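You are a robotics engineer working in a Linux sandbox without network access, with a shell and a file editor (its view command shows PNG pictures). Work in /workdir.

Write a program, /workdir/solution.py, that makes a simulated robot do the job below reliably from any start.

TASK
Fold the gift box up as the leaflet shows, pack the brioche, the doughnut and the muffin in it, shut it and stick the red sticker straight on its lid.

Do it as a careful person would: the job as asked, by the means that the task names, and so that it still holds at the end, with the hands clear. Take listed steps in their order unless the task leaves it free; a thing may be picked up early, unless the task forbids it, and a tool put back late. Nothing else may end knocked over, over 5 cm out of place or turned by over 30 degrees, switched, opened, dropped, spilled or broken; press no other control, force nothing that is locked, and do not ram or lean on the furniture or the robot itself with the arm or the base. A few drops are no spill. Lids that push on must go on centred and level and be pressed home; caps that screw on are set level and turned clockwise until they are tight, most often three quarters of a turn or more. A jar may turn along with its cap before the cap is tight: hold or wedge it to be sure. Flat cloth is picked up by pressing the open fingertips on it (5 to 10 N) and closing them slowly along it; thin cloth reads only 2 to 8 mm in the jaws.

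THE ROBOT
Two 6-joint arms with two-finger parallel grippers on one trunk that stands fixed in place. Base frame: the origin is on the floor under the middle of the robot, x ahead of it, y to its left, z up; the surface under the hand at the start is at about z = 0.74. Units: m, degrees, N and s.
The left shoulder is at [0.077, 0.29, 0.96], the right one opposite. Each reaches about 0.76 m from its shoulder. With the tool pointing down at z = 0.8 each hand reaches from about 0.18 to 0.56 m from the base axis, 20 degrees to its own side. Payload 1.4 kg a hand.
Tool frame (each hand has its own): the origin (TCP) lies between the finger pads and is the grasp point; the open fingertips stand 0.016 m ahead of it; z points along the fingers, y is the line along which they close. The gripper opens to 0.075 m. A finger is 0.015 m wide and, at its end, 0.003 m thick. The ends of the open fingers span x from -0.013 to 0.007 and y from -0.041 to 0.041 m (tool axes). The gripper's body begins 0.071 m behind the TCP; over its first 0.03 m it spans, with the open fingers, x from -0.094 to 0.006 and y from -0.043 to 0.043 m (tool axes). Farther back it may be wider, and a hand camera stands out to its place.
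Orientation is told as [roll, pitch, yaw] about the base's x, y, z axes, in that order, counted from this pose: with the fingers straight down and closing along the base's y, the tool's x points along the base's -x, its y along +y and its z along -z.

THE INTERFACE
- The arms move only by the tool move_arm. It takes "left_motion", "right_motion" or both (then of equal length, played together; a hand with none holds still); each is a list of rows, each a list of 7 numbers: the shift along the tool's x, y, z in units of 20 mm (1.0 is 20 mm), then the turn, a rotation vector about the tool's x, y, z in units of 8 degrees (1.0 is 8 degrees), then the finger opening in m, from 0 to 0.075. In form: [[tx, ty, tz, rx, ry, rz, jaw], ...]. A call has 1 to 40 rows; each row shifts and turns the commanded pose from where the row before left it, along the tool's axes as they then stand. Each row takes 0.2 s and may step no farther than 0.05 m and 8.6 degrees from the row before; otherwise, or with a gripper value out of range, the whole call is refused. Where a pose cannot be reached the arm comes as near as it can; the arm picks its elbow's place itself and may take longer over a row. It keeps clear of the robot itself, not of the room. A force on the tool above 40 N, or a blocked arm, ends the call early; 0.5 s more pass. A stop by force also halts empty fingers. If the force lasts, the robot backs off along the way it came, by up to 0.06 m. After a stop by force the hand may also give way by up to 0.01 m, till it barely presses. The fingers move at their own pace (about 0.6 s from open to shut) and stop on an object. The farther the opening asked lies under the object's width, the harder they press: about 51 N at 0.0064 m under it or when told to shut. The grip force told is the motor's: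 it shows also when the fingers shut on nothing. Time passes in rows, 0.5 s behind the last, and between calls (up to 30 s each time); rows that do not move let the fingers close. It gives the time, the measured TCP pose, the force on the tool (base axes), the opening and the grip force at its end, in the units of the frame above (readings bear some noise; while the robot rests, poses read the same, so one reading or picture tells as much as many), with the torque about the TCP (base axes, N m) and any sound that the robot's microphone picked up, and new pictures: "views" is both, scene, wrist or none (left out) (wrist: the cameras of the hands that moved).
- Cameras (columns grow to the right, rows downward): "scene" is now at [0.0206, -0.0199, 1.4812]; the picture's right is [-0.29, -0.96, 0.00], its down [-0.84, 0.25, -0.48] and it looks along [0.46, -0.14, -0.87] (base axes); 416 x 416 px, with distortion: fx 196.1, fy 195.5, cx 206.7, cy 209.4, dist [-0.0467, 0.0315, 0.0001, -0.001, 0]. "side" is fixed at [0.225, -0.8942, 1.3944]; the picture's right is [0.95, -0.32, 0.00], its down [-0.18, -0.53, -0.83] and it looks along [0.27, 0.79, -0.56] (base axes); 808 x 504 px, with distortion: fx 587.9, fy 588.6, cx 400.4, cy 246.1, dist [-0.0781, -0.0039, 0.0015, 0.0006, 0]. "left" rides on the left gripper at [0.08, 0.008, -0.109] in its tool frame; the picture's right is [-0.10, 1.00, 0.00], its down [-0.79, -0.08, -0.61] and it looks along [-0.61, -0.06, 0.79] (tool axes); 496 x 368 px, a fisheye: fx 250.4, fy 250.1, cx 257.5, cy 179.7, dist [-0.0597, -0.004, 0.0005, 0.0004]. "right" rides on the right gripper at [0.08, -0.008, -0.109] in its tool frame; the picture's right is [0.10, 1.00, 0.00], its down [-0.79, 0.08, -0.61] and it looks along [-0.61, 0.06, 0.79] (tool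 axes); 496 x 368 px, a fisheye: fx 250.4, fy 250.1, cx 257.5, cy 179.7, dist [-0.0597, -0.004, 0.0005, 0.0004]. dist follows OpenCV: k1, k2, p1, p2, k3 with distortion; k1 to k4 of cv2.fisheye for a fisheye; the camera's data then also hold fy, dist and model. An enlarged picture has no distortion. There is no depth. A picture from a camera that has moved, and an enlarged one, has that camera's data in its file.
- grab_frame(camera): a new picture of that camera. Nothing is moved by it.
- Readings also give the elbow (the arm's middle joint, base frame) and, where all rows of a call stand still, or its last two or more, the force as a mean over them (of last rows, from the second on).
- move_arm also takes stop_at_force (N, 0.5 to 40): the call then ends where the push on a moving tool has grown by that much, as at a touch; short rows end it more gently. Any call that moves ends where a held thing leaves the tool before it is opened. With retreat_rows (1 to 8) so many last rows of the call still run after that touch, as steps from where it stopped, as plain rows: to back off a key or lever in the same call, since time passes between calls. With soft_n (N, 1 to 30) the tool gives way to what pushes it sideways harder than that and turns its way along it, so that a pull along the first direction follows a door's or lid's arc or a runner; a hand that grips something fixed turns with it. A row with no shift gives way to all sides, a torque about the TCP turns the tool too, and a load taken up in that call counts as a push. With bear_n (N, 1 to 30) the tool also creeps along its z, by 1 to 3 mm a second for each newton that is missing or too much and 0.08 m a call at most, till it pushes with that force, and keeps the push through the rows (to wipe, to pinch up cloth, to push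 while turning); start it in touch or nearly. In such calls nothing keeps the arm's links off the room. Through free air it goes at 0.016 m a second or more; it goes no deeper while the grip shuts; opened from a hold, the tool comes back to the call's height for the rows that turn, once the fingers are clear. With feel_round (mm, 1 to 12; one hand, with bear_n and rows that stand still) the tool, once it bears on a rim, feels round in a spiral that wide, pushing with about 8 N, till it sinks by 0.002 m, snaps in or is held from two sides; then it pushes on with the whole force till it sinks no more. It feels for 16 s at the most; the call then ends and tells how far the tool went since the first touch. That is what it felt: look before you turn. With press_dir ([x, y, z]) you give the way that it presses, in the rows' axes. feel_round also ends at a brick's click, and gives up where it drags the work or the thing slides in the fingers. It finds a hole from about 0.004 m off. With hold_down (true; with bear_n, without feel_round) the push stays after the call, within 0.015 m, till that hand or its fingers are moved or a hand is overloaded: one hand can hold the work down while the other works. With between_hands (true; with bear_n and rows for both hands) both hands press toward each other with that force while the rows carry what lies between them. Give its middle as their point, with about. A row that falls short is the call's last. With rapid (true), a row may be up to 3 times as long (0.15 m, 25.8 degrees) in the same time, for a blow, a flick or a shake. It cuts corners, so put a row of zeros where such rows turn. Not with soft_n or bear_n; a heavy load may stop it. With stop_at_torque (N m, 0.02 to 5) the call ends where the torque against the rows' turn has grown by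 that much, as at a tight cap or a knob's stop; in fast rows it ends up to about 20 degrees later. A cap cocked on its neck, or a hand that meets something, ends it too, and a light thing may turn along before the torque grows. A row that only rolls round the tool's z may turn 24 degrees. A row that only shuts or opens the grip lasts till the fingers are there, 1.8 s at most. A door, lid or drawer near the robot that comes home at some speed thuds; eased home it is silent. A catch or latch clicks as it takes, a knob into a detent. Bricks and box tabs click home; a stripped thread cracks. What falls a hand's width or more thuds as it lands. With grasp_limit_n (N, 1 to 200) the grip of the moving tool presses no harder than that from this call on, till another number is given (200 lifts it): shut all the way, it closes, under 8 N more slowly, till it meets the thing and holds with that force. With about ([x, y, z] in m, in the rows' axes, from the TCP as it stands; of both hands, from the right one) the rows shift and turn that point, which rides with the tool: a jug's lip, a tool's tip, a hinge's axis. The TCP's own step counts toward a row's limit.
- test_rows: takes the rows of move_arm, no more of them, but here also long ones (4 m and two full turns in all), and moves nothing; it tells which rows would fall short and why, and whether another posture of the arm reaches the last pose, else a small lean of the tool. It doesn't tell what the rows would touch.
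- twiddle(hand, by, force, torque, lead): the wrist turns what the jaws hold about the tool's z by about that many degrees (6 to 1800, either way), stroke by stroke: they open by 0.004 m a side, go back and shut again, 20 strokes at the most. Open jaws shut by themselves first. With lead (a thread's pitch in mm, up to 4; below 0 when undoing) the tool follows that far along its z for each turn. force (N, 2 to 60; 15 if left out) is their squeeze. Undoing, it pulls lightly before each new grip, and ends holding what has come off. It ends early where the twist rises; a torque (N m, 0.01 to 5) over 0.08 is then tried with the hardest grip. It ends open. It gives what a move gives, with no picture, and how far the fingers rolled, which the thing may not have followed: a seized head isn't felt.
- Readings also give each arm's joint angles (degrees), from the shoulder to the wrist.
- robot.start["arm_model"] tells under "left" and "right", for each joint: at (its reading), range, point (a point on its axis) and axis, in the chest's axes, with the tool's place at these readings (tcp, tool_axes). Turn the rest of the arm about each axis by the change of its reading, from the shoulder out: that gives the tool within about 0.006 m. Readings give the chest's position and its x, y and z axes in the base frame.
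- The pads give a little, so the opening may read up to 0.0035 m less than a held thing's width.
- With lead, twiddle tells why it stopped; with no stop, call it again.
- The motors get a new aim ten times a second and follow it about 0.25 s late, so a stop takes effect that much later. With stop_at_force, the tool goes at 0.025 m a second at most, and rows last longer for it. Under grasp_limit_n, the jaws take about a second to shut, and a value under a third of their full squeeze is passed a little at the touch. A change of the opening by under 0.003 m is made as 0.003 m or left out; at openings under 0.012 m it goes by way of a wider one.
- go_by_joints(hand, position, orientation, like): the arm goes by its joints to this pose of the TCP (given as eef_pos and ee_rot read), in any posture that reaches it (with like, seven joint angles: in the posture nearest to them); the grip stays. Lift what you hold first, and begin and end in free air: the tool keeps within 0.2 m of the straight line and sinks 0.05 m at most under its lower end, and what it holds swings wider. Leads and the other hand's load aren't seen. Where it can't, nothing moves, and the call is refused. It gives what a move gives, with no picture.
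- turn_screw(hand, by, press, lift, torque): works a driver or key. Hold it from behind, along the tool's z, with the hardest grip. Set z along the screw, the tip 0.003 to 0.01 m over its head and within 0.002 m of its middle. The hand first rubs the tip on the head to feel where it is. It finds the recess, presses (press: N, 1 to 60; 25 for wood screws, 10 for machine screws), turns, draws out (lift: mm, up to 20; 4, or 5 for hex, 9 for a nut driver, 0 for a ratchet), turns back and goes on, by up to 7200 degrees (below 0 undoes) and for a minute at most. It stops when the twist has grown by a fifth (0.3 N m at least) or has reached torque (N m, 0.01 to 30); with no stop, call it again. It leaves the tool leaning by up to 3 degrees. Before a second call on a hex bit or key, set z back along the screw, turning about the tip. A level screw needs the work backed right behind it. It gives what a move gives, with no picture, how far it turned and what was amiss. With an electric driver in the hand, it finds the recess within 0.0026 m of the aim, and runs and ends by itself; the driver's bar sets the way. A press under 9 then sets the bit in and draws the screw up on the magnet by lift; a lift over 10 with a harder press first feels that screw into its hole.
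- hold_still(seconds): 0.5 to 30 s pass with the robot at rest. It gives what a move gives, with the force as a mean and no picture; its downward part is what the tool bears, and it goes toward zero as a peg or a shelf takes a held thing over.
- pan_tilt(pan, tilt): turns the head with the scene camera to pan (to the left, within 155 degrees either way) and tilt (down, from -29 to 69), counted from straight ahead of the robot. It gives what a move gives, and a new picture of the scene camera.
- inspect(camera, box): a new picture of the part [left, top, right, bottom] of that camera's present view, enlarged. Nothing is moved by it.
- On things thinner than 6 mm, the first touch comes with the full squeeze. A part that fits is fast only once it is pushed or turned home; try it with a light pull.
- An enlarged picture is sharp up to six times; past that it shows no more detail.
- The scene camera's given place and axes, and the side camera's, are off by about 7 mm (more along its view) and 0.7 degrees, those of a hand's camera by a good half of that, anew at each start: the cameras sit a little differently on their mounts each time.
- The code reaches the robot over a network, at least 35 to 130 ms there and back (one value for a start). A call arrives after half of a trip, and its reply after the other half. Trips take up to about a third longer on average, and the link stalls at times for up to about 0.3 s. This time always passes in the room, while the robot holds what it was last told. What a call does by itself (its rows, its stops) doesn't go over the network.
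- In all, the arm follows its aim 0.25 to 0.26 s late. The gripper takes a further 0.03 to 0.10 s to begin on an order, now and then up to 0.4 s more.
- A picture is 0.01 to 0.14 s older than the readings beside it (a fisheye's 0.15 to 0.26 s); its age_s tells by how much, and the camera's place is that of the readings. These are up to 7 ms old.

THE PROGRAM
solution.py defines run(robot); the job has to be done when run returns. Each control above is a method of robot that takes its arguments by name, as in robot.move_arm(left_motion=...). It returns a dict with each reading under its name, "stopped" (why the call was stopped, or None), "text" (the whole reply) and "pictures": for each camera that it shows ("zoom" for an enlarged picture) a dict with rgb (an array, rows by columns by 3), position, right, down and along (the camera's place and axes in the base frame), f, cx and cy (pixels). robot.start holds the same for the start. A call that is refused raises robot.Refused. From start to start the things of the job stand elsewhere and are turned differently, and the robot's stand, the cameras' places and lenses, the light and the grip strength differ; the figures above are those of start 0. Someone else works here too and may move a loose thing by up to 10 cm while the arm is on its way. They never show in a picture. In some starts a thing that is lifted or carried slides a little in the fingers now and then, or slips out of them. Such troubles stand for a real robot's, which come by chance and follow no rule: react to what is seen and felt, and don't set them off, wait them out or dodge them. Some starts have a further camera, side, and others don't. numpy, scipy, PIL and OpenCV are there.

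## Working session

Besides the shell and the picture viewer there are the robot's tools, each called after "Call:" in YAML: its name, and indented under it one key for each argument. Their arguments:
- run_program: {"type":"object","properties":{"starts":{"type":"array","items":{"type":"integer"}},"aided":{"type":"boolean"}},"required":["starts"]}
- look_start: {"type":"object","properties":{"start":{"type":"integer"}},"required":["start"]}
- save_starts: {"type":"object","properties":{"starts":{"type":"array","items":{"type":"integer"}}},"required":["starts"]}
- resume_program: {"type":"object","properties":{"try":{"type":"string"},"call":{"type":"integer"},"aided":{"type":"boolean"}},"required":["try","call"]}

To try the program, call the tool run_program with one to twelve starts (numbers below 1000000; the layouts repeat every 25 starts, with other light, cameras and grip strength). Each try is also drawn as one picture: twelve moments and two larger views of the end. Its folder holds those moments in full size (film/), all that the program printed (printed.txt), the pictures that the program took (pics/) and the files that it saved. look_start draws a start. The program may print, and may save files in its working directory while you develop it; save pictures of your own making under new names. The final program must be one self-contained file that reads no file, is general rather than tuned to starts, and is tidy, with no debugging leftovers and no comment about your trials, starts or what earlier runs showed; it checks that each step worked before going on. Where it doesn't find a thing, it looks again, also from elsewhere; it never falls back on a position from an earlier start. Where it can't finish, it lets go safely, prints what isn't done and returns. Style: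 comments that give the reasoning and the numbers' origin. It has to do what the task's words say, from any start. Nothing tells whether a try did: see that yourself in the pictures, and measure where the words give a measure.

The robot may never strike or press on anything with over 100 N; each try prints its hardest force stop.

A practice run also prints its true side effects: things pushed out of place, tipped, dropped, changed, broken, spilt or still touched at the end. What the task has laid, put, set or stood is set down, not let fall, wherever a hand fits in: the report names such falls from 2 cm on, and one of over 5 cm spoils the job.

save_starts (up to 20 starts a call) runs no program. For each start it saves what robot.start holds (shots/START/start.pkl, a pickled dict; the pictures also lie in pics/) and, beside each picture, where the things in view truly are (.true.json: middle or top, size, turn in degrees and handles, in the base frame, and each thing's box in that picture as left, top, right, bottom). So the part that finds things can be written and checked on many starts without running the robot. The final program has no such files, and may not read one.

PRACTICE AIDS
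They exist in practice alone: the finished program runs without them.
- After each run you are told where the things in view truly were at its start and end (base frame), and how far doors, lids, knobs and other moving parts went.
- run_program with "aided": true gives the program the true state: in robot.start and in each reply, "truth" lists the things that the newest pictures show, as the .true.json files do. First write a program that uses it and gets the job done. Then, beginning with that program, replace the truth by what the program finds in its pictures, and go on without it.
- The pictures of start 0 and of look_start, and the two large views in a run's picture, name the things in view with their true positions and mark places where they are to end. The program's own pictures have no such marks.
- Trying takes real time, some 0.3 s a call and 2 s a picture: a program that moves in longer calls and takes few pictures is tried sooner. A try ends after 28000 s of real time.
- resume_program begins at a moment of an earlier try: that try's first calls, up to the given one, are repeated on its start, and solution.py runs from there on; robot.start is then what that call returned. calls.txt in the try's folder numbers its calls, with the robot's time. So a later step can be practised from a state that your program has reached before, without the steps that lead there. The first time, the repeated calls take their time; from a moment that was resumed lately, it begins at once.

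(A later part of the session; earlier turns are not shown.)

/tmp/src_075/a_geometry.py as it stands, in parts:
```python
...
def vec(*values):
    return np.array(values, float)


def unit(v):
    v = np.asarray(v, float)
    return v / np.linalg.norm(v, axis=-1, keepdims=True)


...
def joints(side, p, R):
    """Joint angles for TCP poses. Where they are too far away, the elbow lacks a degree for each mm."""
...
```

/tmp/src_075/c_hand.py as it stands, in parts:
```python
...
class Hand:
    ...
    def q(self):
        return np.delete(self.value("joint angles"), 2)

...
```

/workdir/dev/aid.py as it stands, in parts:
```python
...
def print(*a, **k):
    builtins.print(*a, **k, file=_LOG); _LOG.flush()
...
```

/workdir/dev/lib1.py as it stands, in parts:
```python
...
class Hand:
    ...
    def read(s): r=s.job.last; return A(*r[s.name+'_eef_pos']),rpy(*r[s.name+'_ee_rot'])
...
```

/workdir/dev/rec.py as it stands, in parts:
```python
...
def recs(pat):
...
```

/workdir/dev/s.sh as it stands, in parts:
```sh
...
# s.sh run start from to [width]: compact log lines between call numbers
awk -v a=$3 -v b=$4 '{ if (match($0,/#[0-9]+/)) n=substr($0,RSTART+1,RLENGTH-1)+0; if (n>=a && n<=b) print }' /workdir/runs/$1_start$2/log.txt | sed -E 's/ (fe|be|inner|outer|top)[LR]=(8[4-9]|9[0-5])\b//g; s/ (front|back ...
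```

```bash
cd /workdir; awk '/STEP 5/{on=1} on' runs/075_start11/log.txt | sed -E 's/ (fe|be|inner|outer|top)[LR]=(8[4-9]|9[0-5])\b//g; s/ (front|back)=(88|89|90|91)\b//g; s/^#([0-9]+) [0-9]+s/\1/; s/ t0//; s/ +/ /g; s/ F\[[^]]*\]//' | cut -c1-160 | head -60
```

```text
== #495 715s real 1302s STEP 5 bend the lid's wings try 0
496 station [ 402. -120.] -15 cost 4.6 free 4.6 
503 holding err[0 0 1] w=1.4 box[0 -1 4] -1 t3
507 carried [ 402. -120.] -15 err[1 1 1] w=1.0 box[1 0 4] -1 t3
517 squeezed err[6 3 8] w=0.0 box[0 0 3] -0 t2 lid=4 wingL=7
#518 !! ['the right forearm leant on something, up to 4 N']
520 station [ 400.2 -116.5] -14 cost 0.0 free 0.0 
532 holding err[0 1 -5] w=1.0 box[-1 0 3] -1 t2
534 carried [ 400.2 -116.5] -14 err[-1 0 -6] w=1.0 box[-3 -3 2] -1 t1
543 squeezed err[3 -3 -2] w=4.8 box[0 1 2] -1 t1 wingR=172
546 station [ 397.4 -118.3] -15 cost 0.1 free 0.1 
555 holding err[-2 -2 -2] w=1.4 box[-4 0 2] -2 t2 wingR=95
559 carried [ 397.4 -118.3] -15 err[-2 -1 -2] w=1.4 box[-4 1 3] -1 t2 wingR=95
569 squeezed err[3 2 2] w=0.0 box[-1 -1 4] 0 t3 lid=4 wingL=15 wingR=95
Trying to bend the lid's wings: the lid's wings do not stay bent.
 at bend_wings:2155 wingL=13 wingR=95
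== #579 837s real 1558s STEP 5 bend the lid's wings try 1
580 station [ 391.5 -114.1] -14 cost 0.1 free 0.1 
587 holding err[1 1 0] w=1.4 box[0 0 3] -1 t3 wingL=13 wingR=95
597 squeezed err[3 1 0] w=0.0 box[-1 -1 4] -1 t3 lid=3 wingL=20 wingR=95
#598 !! ['the right forearm leant on something, up to 5 N']
600 station [ 386.5 -110.2] -13 cost 0.1 free 0.1 
610 squeezed err[4 2 -3] w=4.1 box[-1 -1 3] -1 t2 wingL=172 wingR=95
#613 survey share 0.93 sd [0.6 0.4 3.2] moved [0 -2 0] off[-3 5] 0.5 wingL=90(96)
== #613 888s real 1677s STEP 6 shut the lid try 0
614 station [390. -80.] -15 cost 8.8 free 8.8 
616 carried [390. -80.] -15 err[1 0 1] w=1.4 box[7 -1 4] -2 t2 wingL=96 wingR=95
632 bent err[0 -1 0] w=1.0 box[0 -1 3] -0 t3 lid=4 tuck=83 wingL=96 wingR=95
Trying to shut the lid: the left hand cannot reach.
 at travel:857 < approach:1205 < tuck_in:2182 < shut:2237 tuck=47 wingL=96 wingR=95
== #639 924s real 1739s STEP 6 shut the lid try 1
640 station [390. -80.] -15 cost 8.3 free 8.3 
647 holding err[-1 1 -6] w=1.0 box[-2 -1 2] -1 t1 tuck=47 wingL=96 wingR=95
651 carried [390. -80.] -15 err[-1 1 -7] w=1.0 box[-2 0 2] -1 t1 tuck=47 wingL=96 wingR=95
#658 look left share 0.86 d [-15 5 -8] [1 0 1] sd [0.6 0.6 0.7] 
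672 48 err[-2 -1 0] w=50.0 box[0 0 1] -0 lid=50 tuck=58 wingL=96 wingR=95
673 50 76 err[0 1 1] w=44.2 box[6 0 1] -2 lid=53 tuck=62 wingL=96 wingR=95
674 51 92 err[-1 0 -1] w=38.4 box[9 -1 1] -2 lid=57 tuck=71 wingL=96 wingR=95
675 52 103 err[-1 0 1] w=35.7 box[12 -1 1] -2 lid=58 tuck=78 wingL=96 wingR=95
676 53 108 err[-1 0 -2] w=35.7 box[13 -1 1] -2 lid=60 tuck=85 wingL=96 wingR=95
#677 look right share 0.90 d [-8 9 -1] [-1 0 2] sd [2.8 3.6 1.9] lid=65(60) tuck=82(85)
678 57 108 err[-3 4 -3] w=35.7 box[14 -1 1] -1 lid=62 tuck=99 wingL=96 wingR=95
679 61 108 err[-1 2 0] w=35.7 box[16 -2 1] -0 lid=64 tuck=99 wingL=96 wingR=95
680 65 108 err[-1 1 3] w=35.7 box[17 -3 1] -0 lid=66 tuck=98 wingL=96 wingR=95
681 70 106 err[-1 1 0] w=35.7 box[17 -3 1] 1 lid=73 tuck=94 wingL=96 wingR=95
682 80 err[-5 -5 -8] w=41.8 box[17 -6 1] 5 lid=85 tuck=54 wingL=96 wingR=95
684 90 err[-4 -5 0] w=60.5 box[15 -6 1] 5 lid=88 tuck=46 wingL=96 wingR=95
Trying to shut the lid: the left hand cannot reach.
 at joints_for:780 < rows_to:812 < move:1026 < move:821 < tuck_in:2208 < shut:2237 lid=54 tuck=46 wingL=96 wingR=95
#692 !! ['stopped in row 3 (left hand): the arm was blocked (hand on something outside); the commanded pose is now the measured one']
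== #693 1002s real 1877s STEP 6 shut the lid try 2
#696 look left share 1.00 d [13 -6 7] [0 0 0] sd [0.9 1. 1.8] 
#702 look right share 0.95 d [10 -2 -3] [0 -1 -1] sd [2.6 3. 2.2] lid=56(54) tuck=44(46)
707 48 err[1 -1 0] w=50.3 box[0 0 1] -1 lid=54 tuck=47 wingL=96 wingR=95
708 50 76 err[2 0 2] w=44.9 box[0 0 1] -1 lid=55 tuck=48 wingL=96 wingR=95
709 51 92 err[-2 0 -2] w=39.1 box[2 0 1] -2 lid=63 tuck=51 wingL=96 wingR=95
710 52 103 err[-3 0 0] w=36.0 box[2 0 1] -1 lid=66 tuck=51 wingL=96 wingR=95
711 53 108 err[-3 0 -1] w=36.0 box[3 0 1] -1 lid=70 tuck=51 wingL=96 wingR=95
#712 look right share 0.46 d [-3 2 2] [0 0 0] sd [2.5 4.1 2.5] lid=55(70) tuck=109(51)
713 57 108 err[12 3 3] w=36.0 box[4 0 1] 1 lid=70 tuck=51 wingL=96 wingR=95
```

```bash
cd /workdir; sed -n '/^JOINT_RANGE/,/^def hand_balls/p' src/a_geometry.py
```

```text
JOINT_RANGE = np.array([[-148, 173], [-88, 118], [24, 175], [-88, 88], [2, 178], [-118, 118]])
# N m per radian: the torque that is read, over the lag of each joint behind its command.
JOINT_STIFFNESS = vec(80, 80, 80, 10, 10, 10)


def joints(side, p, R):
    """Joint angles for TCP poses. Where they are too far away, the elbow lacks a degree for each mm."""
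    x, y, z = R[..., 0], R[..., 1], R[..., 2]
    at = p - R @ TCP_FROM_WRIST - vec(0.06, 0.3 * side, 0.96)
    swing = np.arctan2(at[..., 1], at[..., 0])
    c, s = np.cos(swing), np.sin(swing)
    dip = np.arctan2(-z[..., 2], z[..., 0] * c + z[..., 1] * s)
    out = np.hypot(at[..., 0], at[..., 1]) - 0.02 - WRIST * np.cos(dip)
    up = at[..., 2] + WRIST * np.sin(dip)
    d = np.clip(np.hypot(out, up), 0.02, UPPER_ARM + FOREARM - 1e-9)
    lift = np.arccos((UPPER_ARM**2 + d**2 - FOREARM**2) / (2 * UPPER_ARM * d))
    bend = np.arccos((d**2 - UPPER_ARM**2 - FOREARM**2) / (2 * UPPER_ARM * FOREARM))
    sideways = np.arcsin(np.clip(z[..., 1] * c - z[..., 0] * s, -1, 1))
    shoulder = np.arctan2(out, up) - lift
    elbow = bend + np.radians(ELBOW_KINK - 1000 * (np.hypot(out, up) - d))
    axis = np.stack([np.sin(dip) * c, np.sin(dip) * s, np.cos(dip)], -1)
    roll = np.arctan2(np.sum(axis * y, -1), -np.sum(axis * x, -1))
    return np.degrees(np.stack([-side * swing, shoulder, elbow, dip - shoulder - elbow + np.pi / 2,
                                np.pi / 2 + side * sideways, -side * roll], -1))


def forward(side, q):
    """TCP positions, tool axes, and the places of elbow and wrist joints, for joint angles."""
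    q1, q2, q3, q4, q5, q6 = np.moveaxis(np.asarray(q, float)[..., None], -2, 0)
    out = cos(q1) * U - side * sin(q1) * V
    across = np.cross(W, out)
    elbow = vec(0.06, 0.3 * side, 0.96) + (0.02 + UPPER_ARM * sin(q2)) * out + UPPER_ARM * cos(q2) * W
    slope, dip = q2 + q3 - ELBOW_KINK, q2 + q3 + q4 - 90
    knuckle = elbow + FOREARM * (sin(slope) * out + cos(slope) * W)
    ahead = cos(dip) * out - sin(dip) * W
    wrist = knuckle + WRIST * ahead
    z = sin(q5) * ahead - side * cos(q5) * across
    back = -sin(dip) * out - cos(dip) * W
    x = cos(q6) * back - side * sin(q6) * np.cross(z, back)
    R = np.stack([x, np.cross(z, x), z], -1)
    return wrist + R @ TCP_FROM_WRIST, R, (elbow, knuckle, wrist, back)


def jacobian(side, q):
    """Shift and turn of the TCP for a radian of each joint."""
    p, R, _ = forward(side, q[..., None, :] + np.vstack([np.zeros(6), np.degrees(1e-5) * np.eye(6)]))
    spin = np.cross(R[..., :1, :, :], R[..., 1:, :, :], axis=-2).sum(-1) / 2
    return np.swapaxes(np.concatenate([p[..., 1:, :] - p[..., :1, :], spin], -1), -1, -2) / 1e-5


def wind_up(side, q, wrench):
    """How many degrees the command has to lead the soft joints for the hand to exert a wrench."""
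    return np.degrees(np.einsum("...ij,...i->...j", jacobian(side, q), wrench) / JOINT_STIFFNESS)


def joint_margin(q):
    return np.minimum(q - JOINT_RANGE[:, 0], JOINT_RANGE[:, 1] - q).min(-1)


def within_range(side, q, p, R):
    """The posture q, or where the joints do not go so far, one that keeps the place and gives up some of the turn."""
    def miss(trial):
        place, axes, _ = forward(side, trial)
        return np.r_[(place - p) * 1000, rotvec(axes @ R.T) * 20]

    low, high = JOINT_RANGE[:, 0] + [1, 1, -4, 1, 1, 1], JOINT_RANGE[:, 1] - 1
    inside = np.clip(q, low, high)
    return q if (inside == q).all() else least_squares(miss, inside, bounds=(low - 0.01, high + 0.01), max_nfev=15).x


def hand_balls(jaw):
```

```bash
cd /workdir; grep -n 'ELBOW_KINK *=\|UPPER_ARM.*=' src/a_geometry.py | head -3; cat > /tmp/t4.py <<'E'
exec(open('/workdir/dev/rec.py').read())
import re
rows=[]
for d in sorted(glob.glob('/workdir/runs/07[25]_*')):
    L=open(d+'/log.txt').read()
    ds={int(m[1]):(float(m[3]),np.array(m[4].split(),float)) for m in re.finditer(r'#(\d+) +look (\w+) share (\d\.\d\d) d \[([^]]*)\]',L)}
    for r in recs(d.split('/')[-1]):
        if r['run']!=d.split('/')[-1] or r['kind'] not in('left','right') or r['count']<30: continue
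        side=1 if r['kind']=='left' else -1
        Rt=r['view'].R@np.linalg.inv(np.c_[[.1*-side,1,0],[-.79,-.08*side,-.61],[-.61,-.06*side,.79]])
        u,_,vt=np.linalg.svd(Rt); q=joints(side,r['tcp'],u@vt)
        share,dd=ds.get(r['count'],(1,np.zeros(3)))
        rows.append((q[2],np.linalg.norm(dd),r['run'],r['count'],dd@unit((r['tcp']-vec(.06,.3*side,0))*(1,1,0)),dd[2],share))
e=np.array([r[:2] for r in rows])
for a,b in((0,25),(25,30),(30,35),(35,40),(40,50),(50,70),(70,180)):
    m=(e[:,0]>=a)&(e[:,0]<b); print(a,b,m.sum(),'>12mm:',(e[m,1]>12).sum())
for r in sorted(rows)[:16]: print(round(r[0]),r[2],r[3],round(r[4]),r[5],r[6])
E
python3 /tmp/t4.py
```

```text
71:UPPER_ARM, FOREARM, WRIST, ELBOW_KINK = 0.264, 0.2522, 0.074, 13.76
0 25 11 >12mm: 3
25 30 0 >12mm: 0
30 35 3 >12mm: 1
35 40 12 >12mm: 0
40 50 44 >12mm: 0
50 70 137 >12mm: 1
70 180 515 >12mm: 16
12 072_start14 89 0 0.0 1
12 075_start11 658 -15 -8.0 0.86
12 075_start17 174 0 0.0 1
13 075_start5 140 -20 -14.0 0.65
13 075_start5 124 -17 -10.0 0.67
19 072_start4 422 0 0.0 1
22 075_start22 586 0 0.0 1
24 075_start5 111 0 0.0 1
24 075_start11 121 0 0.0 1
24 075_start5 116 0 0.0 1
25 075_start11 510 0 0.0 1
31 075_start1 369 0 0.0 1
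34 075_start5 130 11 10.0 0.81
34 075_start17 273 0 0.0 1
35 075_start17 117 0 0.0 1
36 075_start17 102 0 0.0 1
```

```bash
cd /workdir && wc -l src/*.py && cat src/a_geometry.py src/c_hand.py
```

```text
   286 src/a_geometry.py
   389 src/b_vision.py
   237 src/c_hand.py
    76 src/c_station.py
   345 src/c_work.py
   254 src/d_move.py
   274 src/e_walls.py
   206 src/f_sides.py
   204 src/g_lid.py
   132 src/h_sticker.py
    29 src/i_job.py
  2432 total
import re
from contextlib import suppress
from itertools import product
from operator import itemgetter

import cv2
import numpy as np
from scipy.optimize import least_squares
from scipy.spatial import cKDTree
from scipy.spatial.transform import Rotation

TABLE = 0.74
# The plate under the robot's shoulders, which the robot keeps its hands off.
PLATE_FRONT, PLATE_BOTTOM, PLATE_TOP = 0.167, 0.78, 0.862
U, V, W = np.eye(3)


class Trouble(Exception):
    """A step did not go as it should; the caller looks again and retries, or gives up."""


# ---------------------------------------------------------------- geometry

def vec(*values):
    return np.array(values, float)


def unit(v):
    v = np.asarray(v, float)
    return v / np.linalg.norm(v, axis=-1, keepdims=True)


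def sin(degrees):
    return np.sin(np.radians(degrees))


def cos(degrees):
    return np.cos(np.radians(degrees))


def turn(rotvec):
    return Rotation.from_rotvec(rotvec).as_matrix()


def rotvec(R):
    return Rotation.from_matrix(R).as_rotvec()


def rot(axis, degrees):
    return turn(unit(axis) * np.radians(degrees))


def heading(R):
    return np.degrees(np.arctan2(R[1, 0], R[0, 0]))


def wrap(degrees):
    return (degrees + 180) % 360 - 180


def tool(body, jaws):
    """Tool axes for a hand whose body lies in one direction and whose jaws close along another."""
    z = -unit(body)
    y = unit(jaws - z * np.dot(jaws, z))
    return np.stack([np.cross(y, z), y, z], 1)


# ---------------------------------------------------------------- the arms

# Lengths and ranges are those of robot.start["arm_model"]; side is +1 for left, -1 for right.
UPPER_ARM, FOREARM, WRIST, ELBOW_KINK = 0.264, 0.2522, 0.074, 13.76
TCP_FROM_WRIST = vec(0.044, 0, 0.1663)
# The elbow counts as at its end 10 degrees before the arm is straight.
JOINT_RANGE = np.array([[-148, 173], [-88, 118], [24, 175], [-88, 88], [2, 178], [-118, 118]])
# N m per radian: the torque that is read, over the lag of each joint behind its command.
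JOINT_STIFFNESS = vec(80, 80, 80, 10, 10, 10)


def joints(side, p, R):
    """Joint angles for TCP poses. Where they are too far away, the elbow lacks a degree for each mm."""
    x, y, z = R[..., 0], R[..., 1], R[..., 2]
    at = p - R @ TCP_FROM_WRIST - vec(0.06, 0.3 * side, 0.96)
    swing = np.arctan2(at[..., 1], at[..., 0])
    c, s = np.cos(swing), np.sin(swing)
    dip = np.arctan2(-z[..., 2], z[..., 0] * c + z[..., 1] * s)
    out = np.hypot(at[..., 0], at[..., 1]) - 0.02 - WRIST * np.cos(dip)
    up = at[..., 2] + WRIST * np.sin(dip)
    d = np.clip(np.hypot(out, up), 0.02, UPPER_ARM + FOREARM - 1e-9)
    lift = np.arccos((UPPER_ARM**2 + d**2 - FOREARM**2) / (2 * UPPER_ARM * d))
    bend = np.arccos((d**2 - UPPER_ARM**2 - FOREARM**2) / (2 * UPPER_ARM * FOREARM))
    sideways = np.arcsin(np.clip(z[..., 1] * c - z[..., 0] * s, -1, 1))
    shoulder = np.arctan2(out, up) - lift
    elbow = bend + np.radians(ELBOW_KINK - 1000 * (np.hypot(out, up) - d))
    axis = np.stack([np.sin(dip) * c, np.sin(dip) * s, np.cos(dip)], -1)
    roll = np.arctan2(np.sum(axis * y, -1), -np.sum(axis * x, -1))
    return np.degrees(np.stack([-side * swing, shoulder, elbow, dip - shoulder - elbow + np.pi / 2,
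                                np.pi / 2 + side * sideways, -side * roll], -1))


def forward(side, q):
    """TCP positions, tool axes, and the places of elbow and wrist joints, for joint angles."""
    q1, q2, q3, q4, q5, q6 = np.moveaxis(np.asarray(q, float)[..., None], -2, 0)
    out = cos(q1) * U - side * sin(q1) * V
    across = np.cross(W, out)
    elbow = vec(0.06, 0.3 * side, 0.96) + (0.02 + UPPER_ARM * sin(q2)) * out + UPPER_ARM * cos(q2) * W
    slope, dip = q2 + q3 - ELBOW_KINK, q2 + q3 + q4 - 90
    knuckle = elbow + FOREARM * (sin(slope) * out + cos(slope) * W)
    ahead = cos(dip) * out - sin(dip) * W
    wrist = knuckle + WRIST * ahead
    z = sin(q5) * ahead - side * cos(q5) * across
    back = -sin(dip) * out - cos(dip) * W
    x = cos(q6) * back - side * sin(q6) * np.cross(z, back)
    R = np.stack([x, np.cross(z, x), z], -1)
    return wrist + R @ TCP_FROM_WRIST, R, (elbow, knuckle, wrist, back)


def jacobian(side, q):
    """Shift and turn of the TCP for a radian of each joint."""
    p, R, _ = forward(side, q[..., None, :] + np.vstack([np.zeros(6), np.degrees(1e-5) * np.eye(6)]))
    spin = np.cross(R[..., :1, :, :], R[..., 1:, :, :], axis=-2).sum(-1) / 2
    return np.swapaxes(np.concatenate([p[..., 1:, :] - p[..., :1, :], spin], -1), -1, -2) / 1e-5


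def wind_up(side, q, wrench):
    """How many degrees the command has to lead the soft joints for the hand to exert a wrench."""
    return np.degrees(np.einsum("...ij,...i->...j", jacobian(side, q), wrench) / JOINT_STIFFNESS)


def joint_margin(q):
    return np.minimum(q - JOINT_RANGE[:, 0], JOINT_RANGE[:, 1] - q).min(-1)


def within_range(side, q, p, R):
    """The posture q, or where the joints do not go so far, one that keeps the place and gives up some of the turn."""
    def miss(trial):
        place, axes, _ = forward(side, trial)
        return np.r_[(place - p) * 1000, rotvec(axes @ R.T) * 20]

    low, high = JOINT_RANGE[:, 0] + [1, 1, -4, 1, 1, 1], JOINT_RANGE[:, 1] - 1
    inside = np.clip(q, low, high)
    return q if (inside == q).all() else least_squares(miss, inside, bounds=(low - 0.01, high + 0.01), max_nfev=15).x


def hand_balls(jaw):
    """Balls (x, y, z, radius in the tool's axes) that cover fingers, body, motor and camera."""
    finger = [(1, 2, 11, 5), (-3, 3, 0, 8), (-8, 4, -16, 12), (-8, 6, -40, 14), (-34, 6, -36, 14),
              (-58, 8, -48, 14), (-82, 8, -56, 14), (-8, 8, -62, 14)]
    balls = [(x, k * (jaw * 500 + y), z, r) for x, y, z, r in finger for k in (-1, 1)]
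    balls += [(x, y, -86, 19) for x in (-10, -44, -78) for y in (-27, 0, 27)]
    balls += [(-44, 0, z, 34) for z in (-115, -140, -166)]
    balls += [(20, 0, -124, 14), (50, 0, -123, 12), (90, 0, -120, 22)]
    return np.array(balls) / 1000


def arm_balls(side, q, jaw):
    """Centres and radii of balls that cover the hand and the arm from the elbow on."""
    p, R, (elbow, knuckle, wrist, back) = forward(side, q)
    hand = hand_balls(jaw)
    centres = p[..., None, :] + np.einsum("...ij,nj->...ni", R, hand[:, :3])
    # The fifth joint's motor stands 95 mm out from the wrist.
    links = [wrist - 0.032 * back, wrist - 0.066 * back, knuckle + (wrist - knuckle) / 2]
    links += [knuckle + (elbow - knuckle) * k for k in np.linspace(0, 1, 6)]
    return np.concatenate([centres, np.stack(links, -2)], -2), np.r_[hand[:, 3], 0.036, 0.036, [0.04] * 7]


# The robot keeps its arms apart as if the forearms were this much thicker, from the wrist to the elbow.
PADDING = np.r_[[0] * 34, 0.005, 0.025, [0.04] * 4]
HAND_BALLS = len(hand_balls(0))


def arms_apart(balls, others):
    """The gaps between each ball of one arm and each of the other."""
    (centres, radii), (other_centres, other_radii) = balls, others
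    distances = np.linalg.norm(centres[..., :, None, :] - other_centres[..., None, :, :], axis=-1)
    return distances - (radii + PADDING)[:, None] - (other_radii + PADDING)


def off_plate(side, q, jaw):
    """The gap between the arm and the robot's plate, and the way from the plate across that gap."""
    centres, radii = arm_balls(side, q, jaw)
    way = centres - np.clip(centres, (-1, -0.435, PLATE_BOTTOM), (PLATE_FRONT, 0.435, PLATE_TOP))
    # The robot refuses to come nearer than 5 mm.
    gap = np.linalg.norm(way, axis=-1) - radii - 0.005
    return gap.min(-1), np.take_along_axis(way, gap.argmin(-1)[..., None, None], -2)[..., 0, :]


# ---------------------------------------------------------------- the blank

def blank_panels():
    """Each panel's parent, hinge and outline, in mm on the flat blank: u runs from the middle of
    the base towards the lid, v to the left. The outlines were measured in enlarged pictures.
    Base and back wall both turn about the back crease, as either may be the one on the table."""
    def whole(half):
        return half + [(u, -v) for u, v in half[::-1]]

    panels = {
        "base": (None, (0, 52), whole([(-52, 115.7), (52, 115.7)])),
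        "front": ("base", (0, -52), whole([(-52, 113.9), (-108.2, 113.9), (-108.2, 10.8),
                                           (-102.8, 9.5), (-99, 5.6), (-97.3, 0.5)])),
        "back": (None, (0, 52), whole([(52, 113.9), (107.8, 113.9)])),
        "lid": ("back", (0, 107.8), whole([(107.8, 108), (209.3, 108)])),
        "tuck": ("lid", (0, 209.3), whole([(209.3, 103.6), (239.2, 103.6), (245.8, 102.1),
                                           (253.3, 97.5), (258.4, 89.8), (260.2, 81)]))}
    ear = [(54.5, 113.5), (54.5, 158.7), (58, 162), (91, 162), (105, 137), (106.5, 113.5)]
    wing = [(110.3, 107.7), (111.3, 116.3), (114.5, 123.3), (120, 131), (130.5, 141),
            (140.2, 148.2), (153.5, 155.8), (187.8, 155.8), (205.3, 107.7)]
    for side, s in SIDE_NAME.items():
        for name, parent, hinge, outline in (
                ("front_ear", "front", 113.5, [(-u, v) for u, v in ear]),
                ("back_ear", "back", 113.5, ear),
                ("outer", "base", 115.7, [(-53, 115.7), (-53, 171.8), (53, 171.8), (53, 115.7)]),
                ("top", "outer" + s, 171.8, [(-50, 171.8), (-49.8, 176.4), (49.8, 176.4), (50, 171.8)]),
                ("inner", "top" + s, 176.4, [(-49.8, 176.4), (-47, 231.8), (47, 231.8), (49.8, 176.4)]),
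                ("wing", "lid", 107.7, wing)):
            panels[name + s] = (parent, (1, side * hinge), [(u, side * v) for u, v in outline])
    return panels


SIDE_NAME = {1: "_left", -1: "_right"}
PANELS = blank_panels()
HINGES = list(PANELS)


def panel_mask(outline):
    """The panel on a grid of half millimetres, 275 mm each way from the middle of the base."""
    mask = np.zeros((1100, 1100), np.uint8)
    cv2.fillPoly(mask, [np.round((np.array(outline)[:, ::-1] + 275) * 2).astype(np.int32)], 1)
    return mask.astype(bool)


MASKS = {name: panel_mask(outline) for name, (_, _, outline) in PANELS.items()}
SURFACE = {name: (np.argwhere(mask[::12, ::12, None]) * 6 - vec(275, 275, 0)) / 1000
           for name, mask in MASKS.items()}


def panel_frames(angles):
    """For each panel, the turn and shift that take it from the flat blank to the folded box."""
    frames = {}
    for name in HINGES:
        parent, (axis, at), _ = PANELS[name]
        angle = angles.get(name, 0) * np.sign(at)
        R = np.eye(3)
        R[axis, axis] = R[2, 2] = cos(angle)
        R[2, axis], R[axis, 2] = sin(angle), -sin(angle)
        pivot = np.eye(3)[axis] * at / 1000
        parent_R, parent_t = frames.get(parent, (np.eye(3), 0.00075 * W))
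        frames[name] = (parent_R @ R, parent_t + parent_R @ (pivot - R @ pivot))
    return frames


class Box:
    """Where the box stands (R, p) and how far each hinge is folded."""

    def __init__(self, R, p, angles=()):
        self.R, self.p = R, p
        self.angles = {**dict.fromkeys(HINGES, 0.0), **dict(angles)}

    def world(self, mm):
        return self.p + np.asarray(mm) @ self.R.T / 1000

    def local(self, p):
        return (p - self.p) @ self.R * 1000

    def on(self, panel, u, v, lift=0, **angles):
        """Where a point of the flat blank is now, in mm in the box's axes."""
        R, t = panel_frames({**self.angles, **angles})[panel]
        return R @ vec(u, v, lift) + t * 1000

    def folded(self, angles):
        """The box with other angles. The rest of a side flap is taken to be as it stays with that outer
        wall: flat, curled up and sprung half open, or locked."""
        angles = dict(angles)
        for s in SIDE_NAME.values():
            if (outer := angles.get("outer" + s)) is not None:
                angles["top" + s], angles["inner" + s] = (90, 90) if outer > 76 else (48, 62) if outer > 35 else (0, 0)
        return Box(self.R, self.p, {**self.angles, **angles})

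    def turned(self, axis, at, degrees):
        """The box turned about a line, given in its own axes."""
        R, pivot = rot(self.R @ axis, degrees), self.world(at)
        return Box(R @ self.R, pivot + R @ (self.p - pivot), self.angles)

    def surface(self):
        frames = panel_frames(self.angles)
        points = np.vstack([SURFACE[name] @ R.T + t for name, (R, t) in frames.items()])
        return self.world(points * 1000)


# ---------------------------------------------------------------- moving a hand

class Aim:
    """A true pose of the TCP, the opening, and the force and torque that the hand is to exert."""

    def __init__(self, p, R, jaw, wrench=np.zeros(6)):
        self.p, self.R, self.jaw, self.wrench = p, R, jaw, wrench

    def moved(self, shift):
        return Aim(self.p + shift, self.R, self.jaw)

    def backed(self, distance):
        return self.moved(-distance * self.R[:, 2])

    def pushing(self, force):
        return Aim(self.p, self.R, self.jaw, np.r_[force, 0, 0, 0])

    def carried(self, box, moved_box):
        """The same hold on a box that has moved."""
        R = moved_box.R @ box.R.T
        return Aim(moved_box.p + R @ (self.p - box.p), R @ self.R, self.jaw)

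    def opened(self, jaw):
        return Aim(self.p, self.R, jaw, self.wrench)


def fingertip(jaw, finger):
    """The end of the +y or -y finger's inner face (0: midway), in the tool's axes."""
    return vec(0.001, finger * jaw / 2, 0.016)


def aim(box, tip, R, jaw, finger=0, push=(0, 0, 0), at=None):
    """The aim that puts a fingertip at tip and pushes there (or at another point). Places and the
    opening are in mm, the push in N, all in the box's axes."""
    R, force = box.R @ R, box.R @ np.asarray(push, float)
    p = box.world(tip) - R @ fingertip(jaw / 1000, finger)
    lever = box.world(tip if at is None else at) - p
    return Aim(p, R, jaw / 1000, np.r_[force, np.cross(lever, force)])


def between(p0, R0, p1, R1, step, degrees):
    """Evenly spaced poses from the first (left out) to the second."""
    swing = rotvec(R0.T @ R1)
    count = int(max(np.linalg.norm(p1 - p0) / step, np.degrees(np.linalg.norm(swing)) / degrees)) + 1
    return [(p0 + (p1 - p0) * k, R0 @ turn(swing * k)) for k in np.arange(1, count + 1) / count]


class Hand:
    """One arm. It makes up for the soft joints and for the gap between reading and truth."""

    def __init__(self, job, side):
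        self.job, self.side = job, side
        self.name = SIDE_NAME[side][1:]
        self.command = self.reading()
        self.jaw = float(np.clip(self.width(), 0, 0.075))
        self.limit = 200
        self.lag = np.zeros(6)
        # What the camera has shown of the reading's error: six joint offsets, then a shift and turn.
        self.error = np.zeros(12)
        self.doubt = np.diag(np.r_[[0.02] * 3, [0.03] * 3, [0.01] * 3, [0.012] * 3]**2)
        self.mount, self.calibrated = (np.eye(3), np.zeros(3)), False
        # Whether it holds the box, and if it carries a pastry or the sticker, how it took that.
        self.holding, self.laden = False, None
        self.goal = Aim(*self.pose(), self.jaw)

    def value(self, key):
        return self.job.state[f"{self.name}_{key}"]

    def reading(self):
        R = Rotation.from_euler("xyz", self.value("ee_rot"), degrees=True).as_matrix()
        return vec(*self.value("eef_pos")), R @ np.diag([-1, 1, -1])

    def q(self):
        return np.delete(self.value("joint angles"), 2)

    def width(self):
        return self.value("gripper_width")

    def force(self):
        return vec(*self.value("contact_force"))

    def error_map(self, q):
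        return np.hstack([jacobian(self.side, q), np.eye(6)])

    def pose(self):
        p, R = self.reading()
        twist = self.error_map(self.q()) @ self.error
        return p + twist[:3], turn(twist[3:]) @ R

    def tip(self, finger=0):
        """Where a fingertip is, in mm in the box's axes."""
        p, R = self.pose()
        return self.job.box.local(p + R @ fingertip(self.width(), finger))

    def readings(self, p, R):
        """The joint readings at which the tool is truly at these poses."""
        twist = jacobian(self.side, joints(self.side, p, R)) @ self.error[:6] + self.error[6:]
        return joints(self.side, p - twist[..., :3], turn(-twist[..., 3:]) @ R)

    def joints_for(self, p, R):
        q = self.readings(p, R)
        if joint_margin(q) < -18:
            raise Trouble(f"the {self.name} hand cannot reach")
        twist = self.error_map(q) @ self.error
        return within_range(self.side, q, p - twist[:3], turn(-twist[3:]) @ R)

    def ease(self, p, R, jaw, room, wrench=None):
        """The margin, in degrees, with which the hand takes poses. A millimetre of room counts as a
        degree, and the joints' ends count as 4 degrees farther, as so much of a turn is not missed."""
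        q = joints(self.side, p, R)
        margin = joint_margin(q)
        near = margin > -15
        if near.any():
            read = self.readings(p[near], R[near])
            gap = np.minimum(room.clearance(self.side, q[near], jaw), off_plate(self.side, read, jaw)[0])
            if wrench is not None:
                # A command that would meet the plate is refused, even if the hand never gets there.
                gap = np.minimum(gap, off_plate(self.side, read + wind_up(self.side, read, wrench[near]), jaw)[0] + 0.008)
            margin[near] = np.minimum(joint_margin(read) + 4, gap * 1000)
        return margin

    def ease_of(self, goals, room):
        p, R = np.array([goal.p for goal in goals]), np.array([goal.R for goal in goals])
        return self.ease(p, R, max(goal.jaw for goal in goals), room)

    def allowed(self, q):
        """The pose for a posture, held back from the joints' ends and from the plate."""
        q = np.clip(q, JOINT_RANGE[:, 0] + [1, 1, -6, 1, 1, 1], JOINT_RANGE[:, 1] - 1)
        p, R, _ = forward(self.side, q)
        gap, way = off_plate(self.side, q, max(self.jaw, self.width()))
        return p + np.clip(0.001 - gap, 0, 0.015) * unit(way + 1e-9 * U), R

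    def rows_to(self, goal, step, degrees):
        """The rows from the present command to a goal, in a straight line as far as the joints allow."""
        q, poses = self.joints_for(goal.p, goal.R), [self.command]
        for pose in between(*self.command, *self.allowed(q + wind_up(self.side, q, goal.wrench) + self.lag), step, degrees):
            poses += between(*poses[-1], *self.allowed(joints(self.side, *pose)), 0.049, 8.5)
        openings = np.linspace(self.jaw, goal.jaw, len(poses))[1:]
        self.command, self.jaw, self.goal = poses[-1], goal.jaw, goal
        return [[*(p1 - p) @ R / 0.02, *np.degrees(rotvec(R.T @ R1)) / 8, opening]
                for (p, R), (p1, R1), opening in zip(poses, poses[1:], openings)]

    def move(self, *goals, **manner):
        self.job.move({self: goals}, **manner)

    def restart(self):
        """After a call that ended early, the next rows count from where the hand is."""
        self.command, self.lag = self.reading(), np.zeros(6)
        self.goal = Aim(*self.pose(), self.jaw)

    def grip(self, jaw, limit=200):
        """Moves the fingers alone and waits for them; the opening is in mm."""
        goal, self.limit, self.jaw = self.goal.opened(jaw / 1000), limit, jaw / 1000
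        if self.job.send({self: [[0] * 6 + [self.jaw]]}) is not None:
            self.move(goal)
        self.goal = goal
        return self.width() * 1000

    def catch_up(self, held=(), most=1.5):
        """Adds to the coming commands what friction or a load keeps the joints from doing, up to
        so many degrees. What lies along a held direction is left alone. Returns the miss."""
        p = self.pose()[0]
        miss = self.goal.p - p
        for direction in held:
            miss = miss - direction * (direction @ miss)
        self.lag = np.clip(self.lag + self.joints_for(p + miss, self.goal.R) - self.q(), -most, most)
        return np.linalg.norm(miss)

    def settle(self, held=(), most=1.5, tolerance=0.0015, rounds=3):
        for _ in range(rounds):
            if self.catch_up(held, most) < tolerance:
                break
            self.move(self.goal)

    def travel(self, goal):
        """Goes by the joints to a goal in free air, by a detour where something is in the way."""
        self.lag = np.zeros(6)
        start, end = joints(self.side, *self.pose()), joints(self.side, goal.p, goal.R)
        if joint_margin(end) < -18:
            raise Trouble(f"the {self.name} hand cannot reach")
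        room, jaw = self.job.room(self), max(self.jaw, goal.jaw)

        def path(*stops):
            legs = []
            for a, b in zip(stops, stops[1:]):
                legs.append(np.linspace(a, b, int(np.abs(b - a).max() / 4) + 2)[1:])
            return np.vstack(legs)

        def risk(q):
            # Whatever is nearer than 25 mm counts, the more the nearer.
            gap = np.minimum(room.clearance(self.side, q, jaw, TABLE), off_plate(self.side, q, jaw)[0])
            return np.sum(np.maximum(0.025 - gap, 0)**2) * 1e4 + 30 * np.sum(gap < 0.002)

        def vias(q):
            p, R, _ = forward(self.side, q)
            shifts = [vec(x, self.side * y, z) for x in (0, -0.07) for y in (0, 0.08) for z in (0, 0.05, 0.11)]
            postures = [joints(self.side, p + shift, R) for shift in (*shifts, -0.04 * R[:, 2], -0.08 * R[:, 2])]
            return [posture for posture in postures if joint_margin(posture) > -5]

        best = path(start, end)
        cost = risk(best) + 0.05 * len(best)
        if risk(best) > 0.3:
            for a, b in product(vias(start), vias(end)):
                detour = path(start, a, b, end)
                if 0.05 * len(detour) < cost and (total := risk(detour) + 0.05 * len(detour)) < cost:
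                    best, cost = detour, total
        # Rows are thinned out to the longest that the robot takes, with some reserve.
        goals, last = [], self.pose()
        for p, R in zip(*forward(self.side, best)[:2]):
            if np.linalg.norm(p - last[0]) > 0.025 or np.linalg.norm(rotvec(last[1].T @ R)) > 0.07:
                goals.append(Aim(p, R, goal.jaw))
                last = p, R
        self.move(*goals, goal, step=0.048, degrees=8.4)
        # Rows are steps, so one that was lost would spoil all later moves; in free air that shows.
        p, R = self.reading()
        if np.linalg.norm(p - self.command[0]) > 0.02 or np.linalg.norm(rotvec(R.T @ self.command[1])) > 0.09:
            self.job.note(f"HEAL {(p - self.command[0]) * 1000} {np.degrees(rotvec(R.T @ self.command[1]))}")
            self.restart()
            self.move(goal)


class Room:
    """What a hand must keep clear of: points on things, and the balls of the other arm."""

    def __init__(self, points, balls=None):
        self.tree, self.balls = cKDTree(points), balls

    def clearance(self, side, q, jaw, floor=0):
        centres, radii = arm_balls(side, q, jaw)
        gap = np.minimum(self.tree.query(centres, distance_upper_bound=0.08)[0], centres[..., 2] - floor)
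        gap = gap - radii
        if self.balls is not None:
            # The robot refuses to bring its arms within some 15 mm of each other.
            gap = np.minimum(gap, arms_apart((centres, radii), self.balls).min(-1) - 0.015)
        return gap.min(-1)
```

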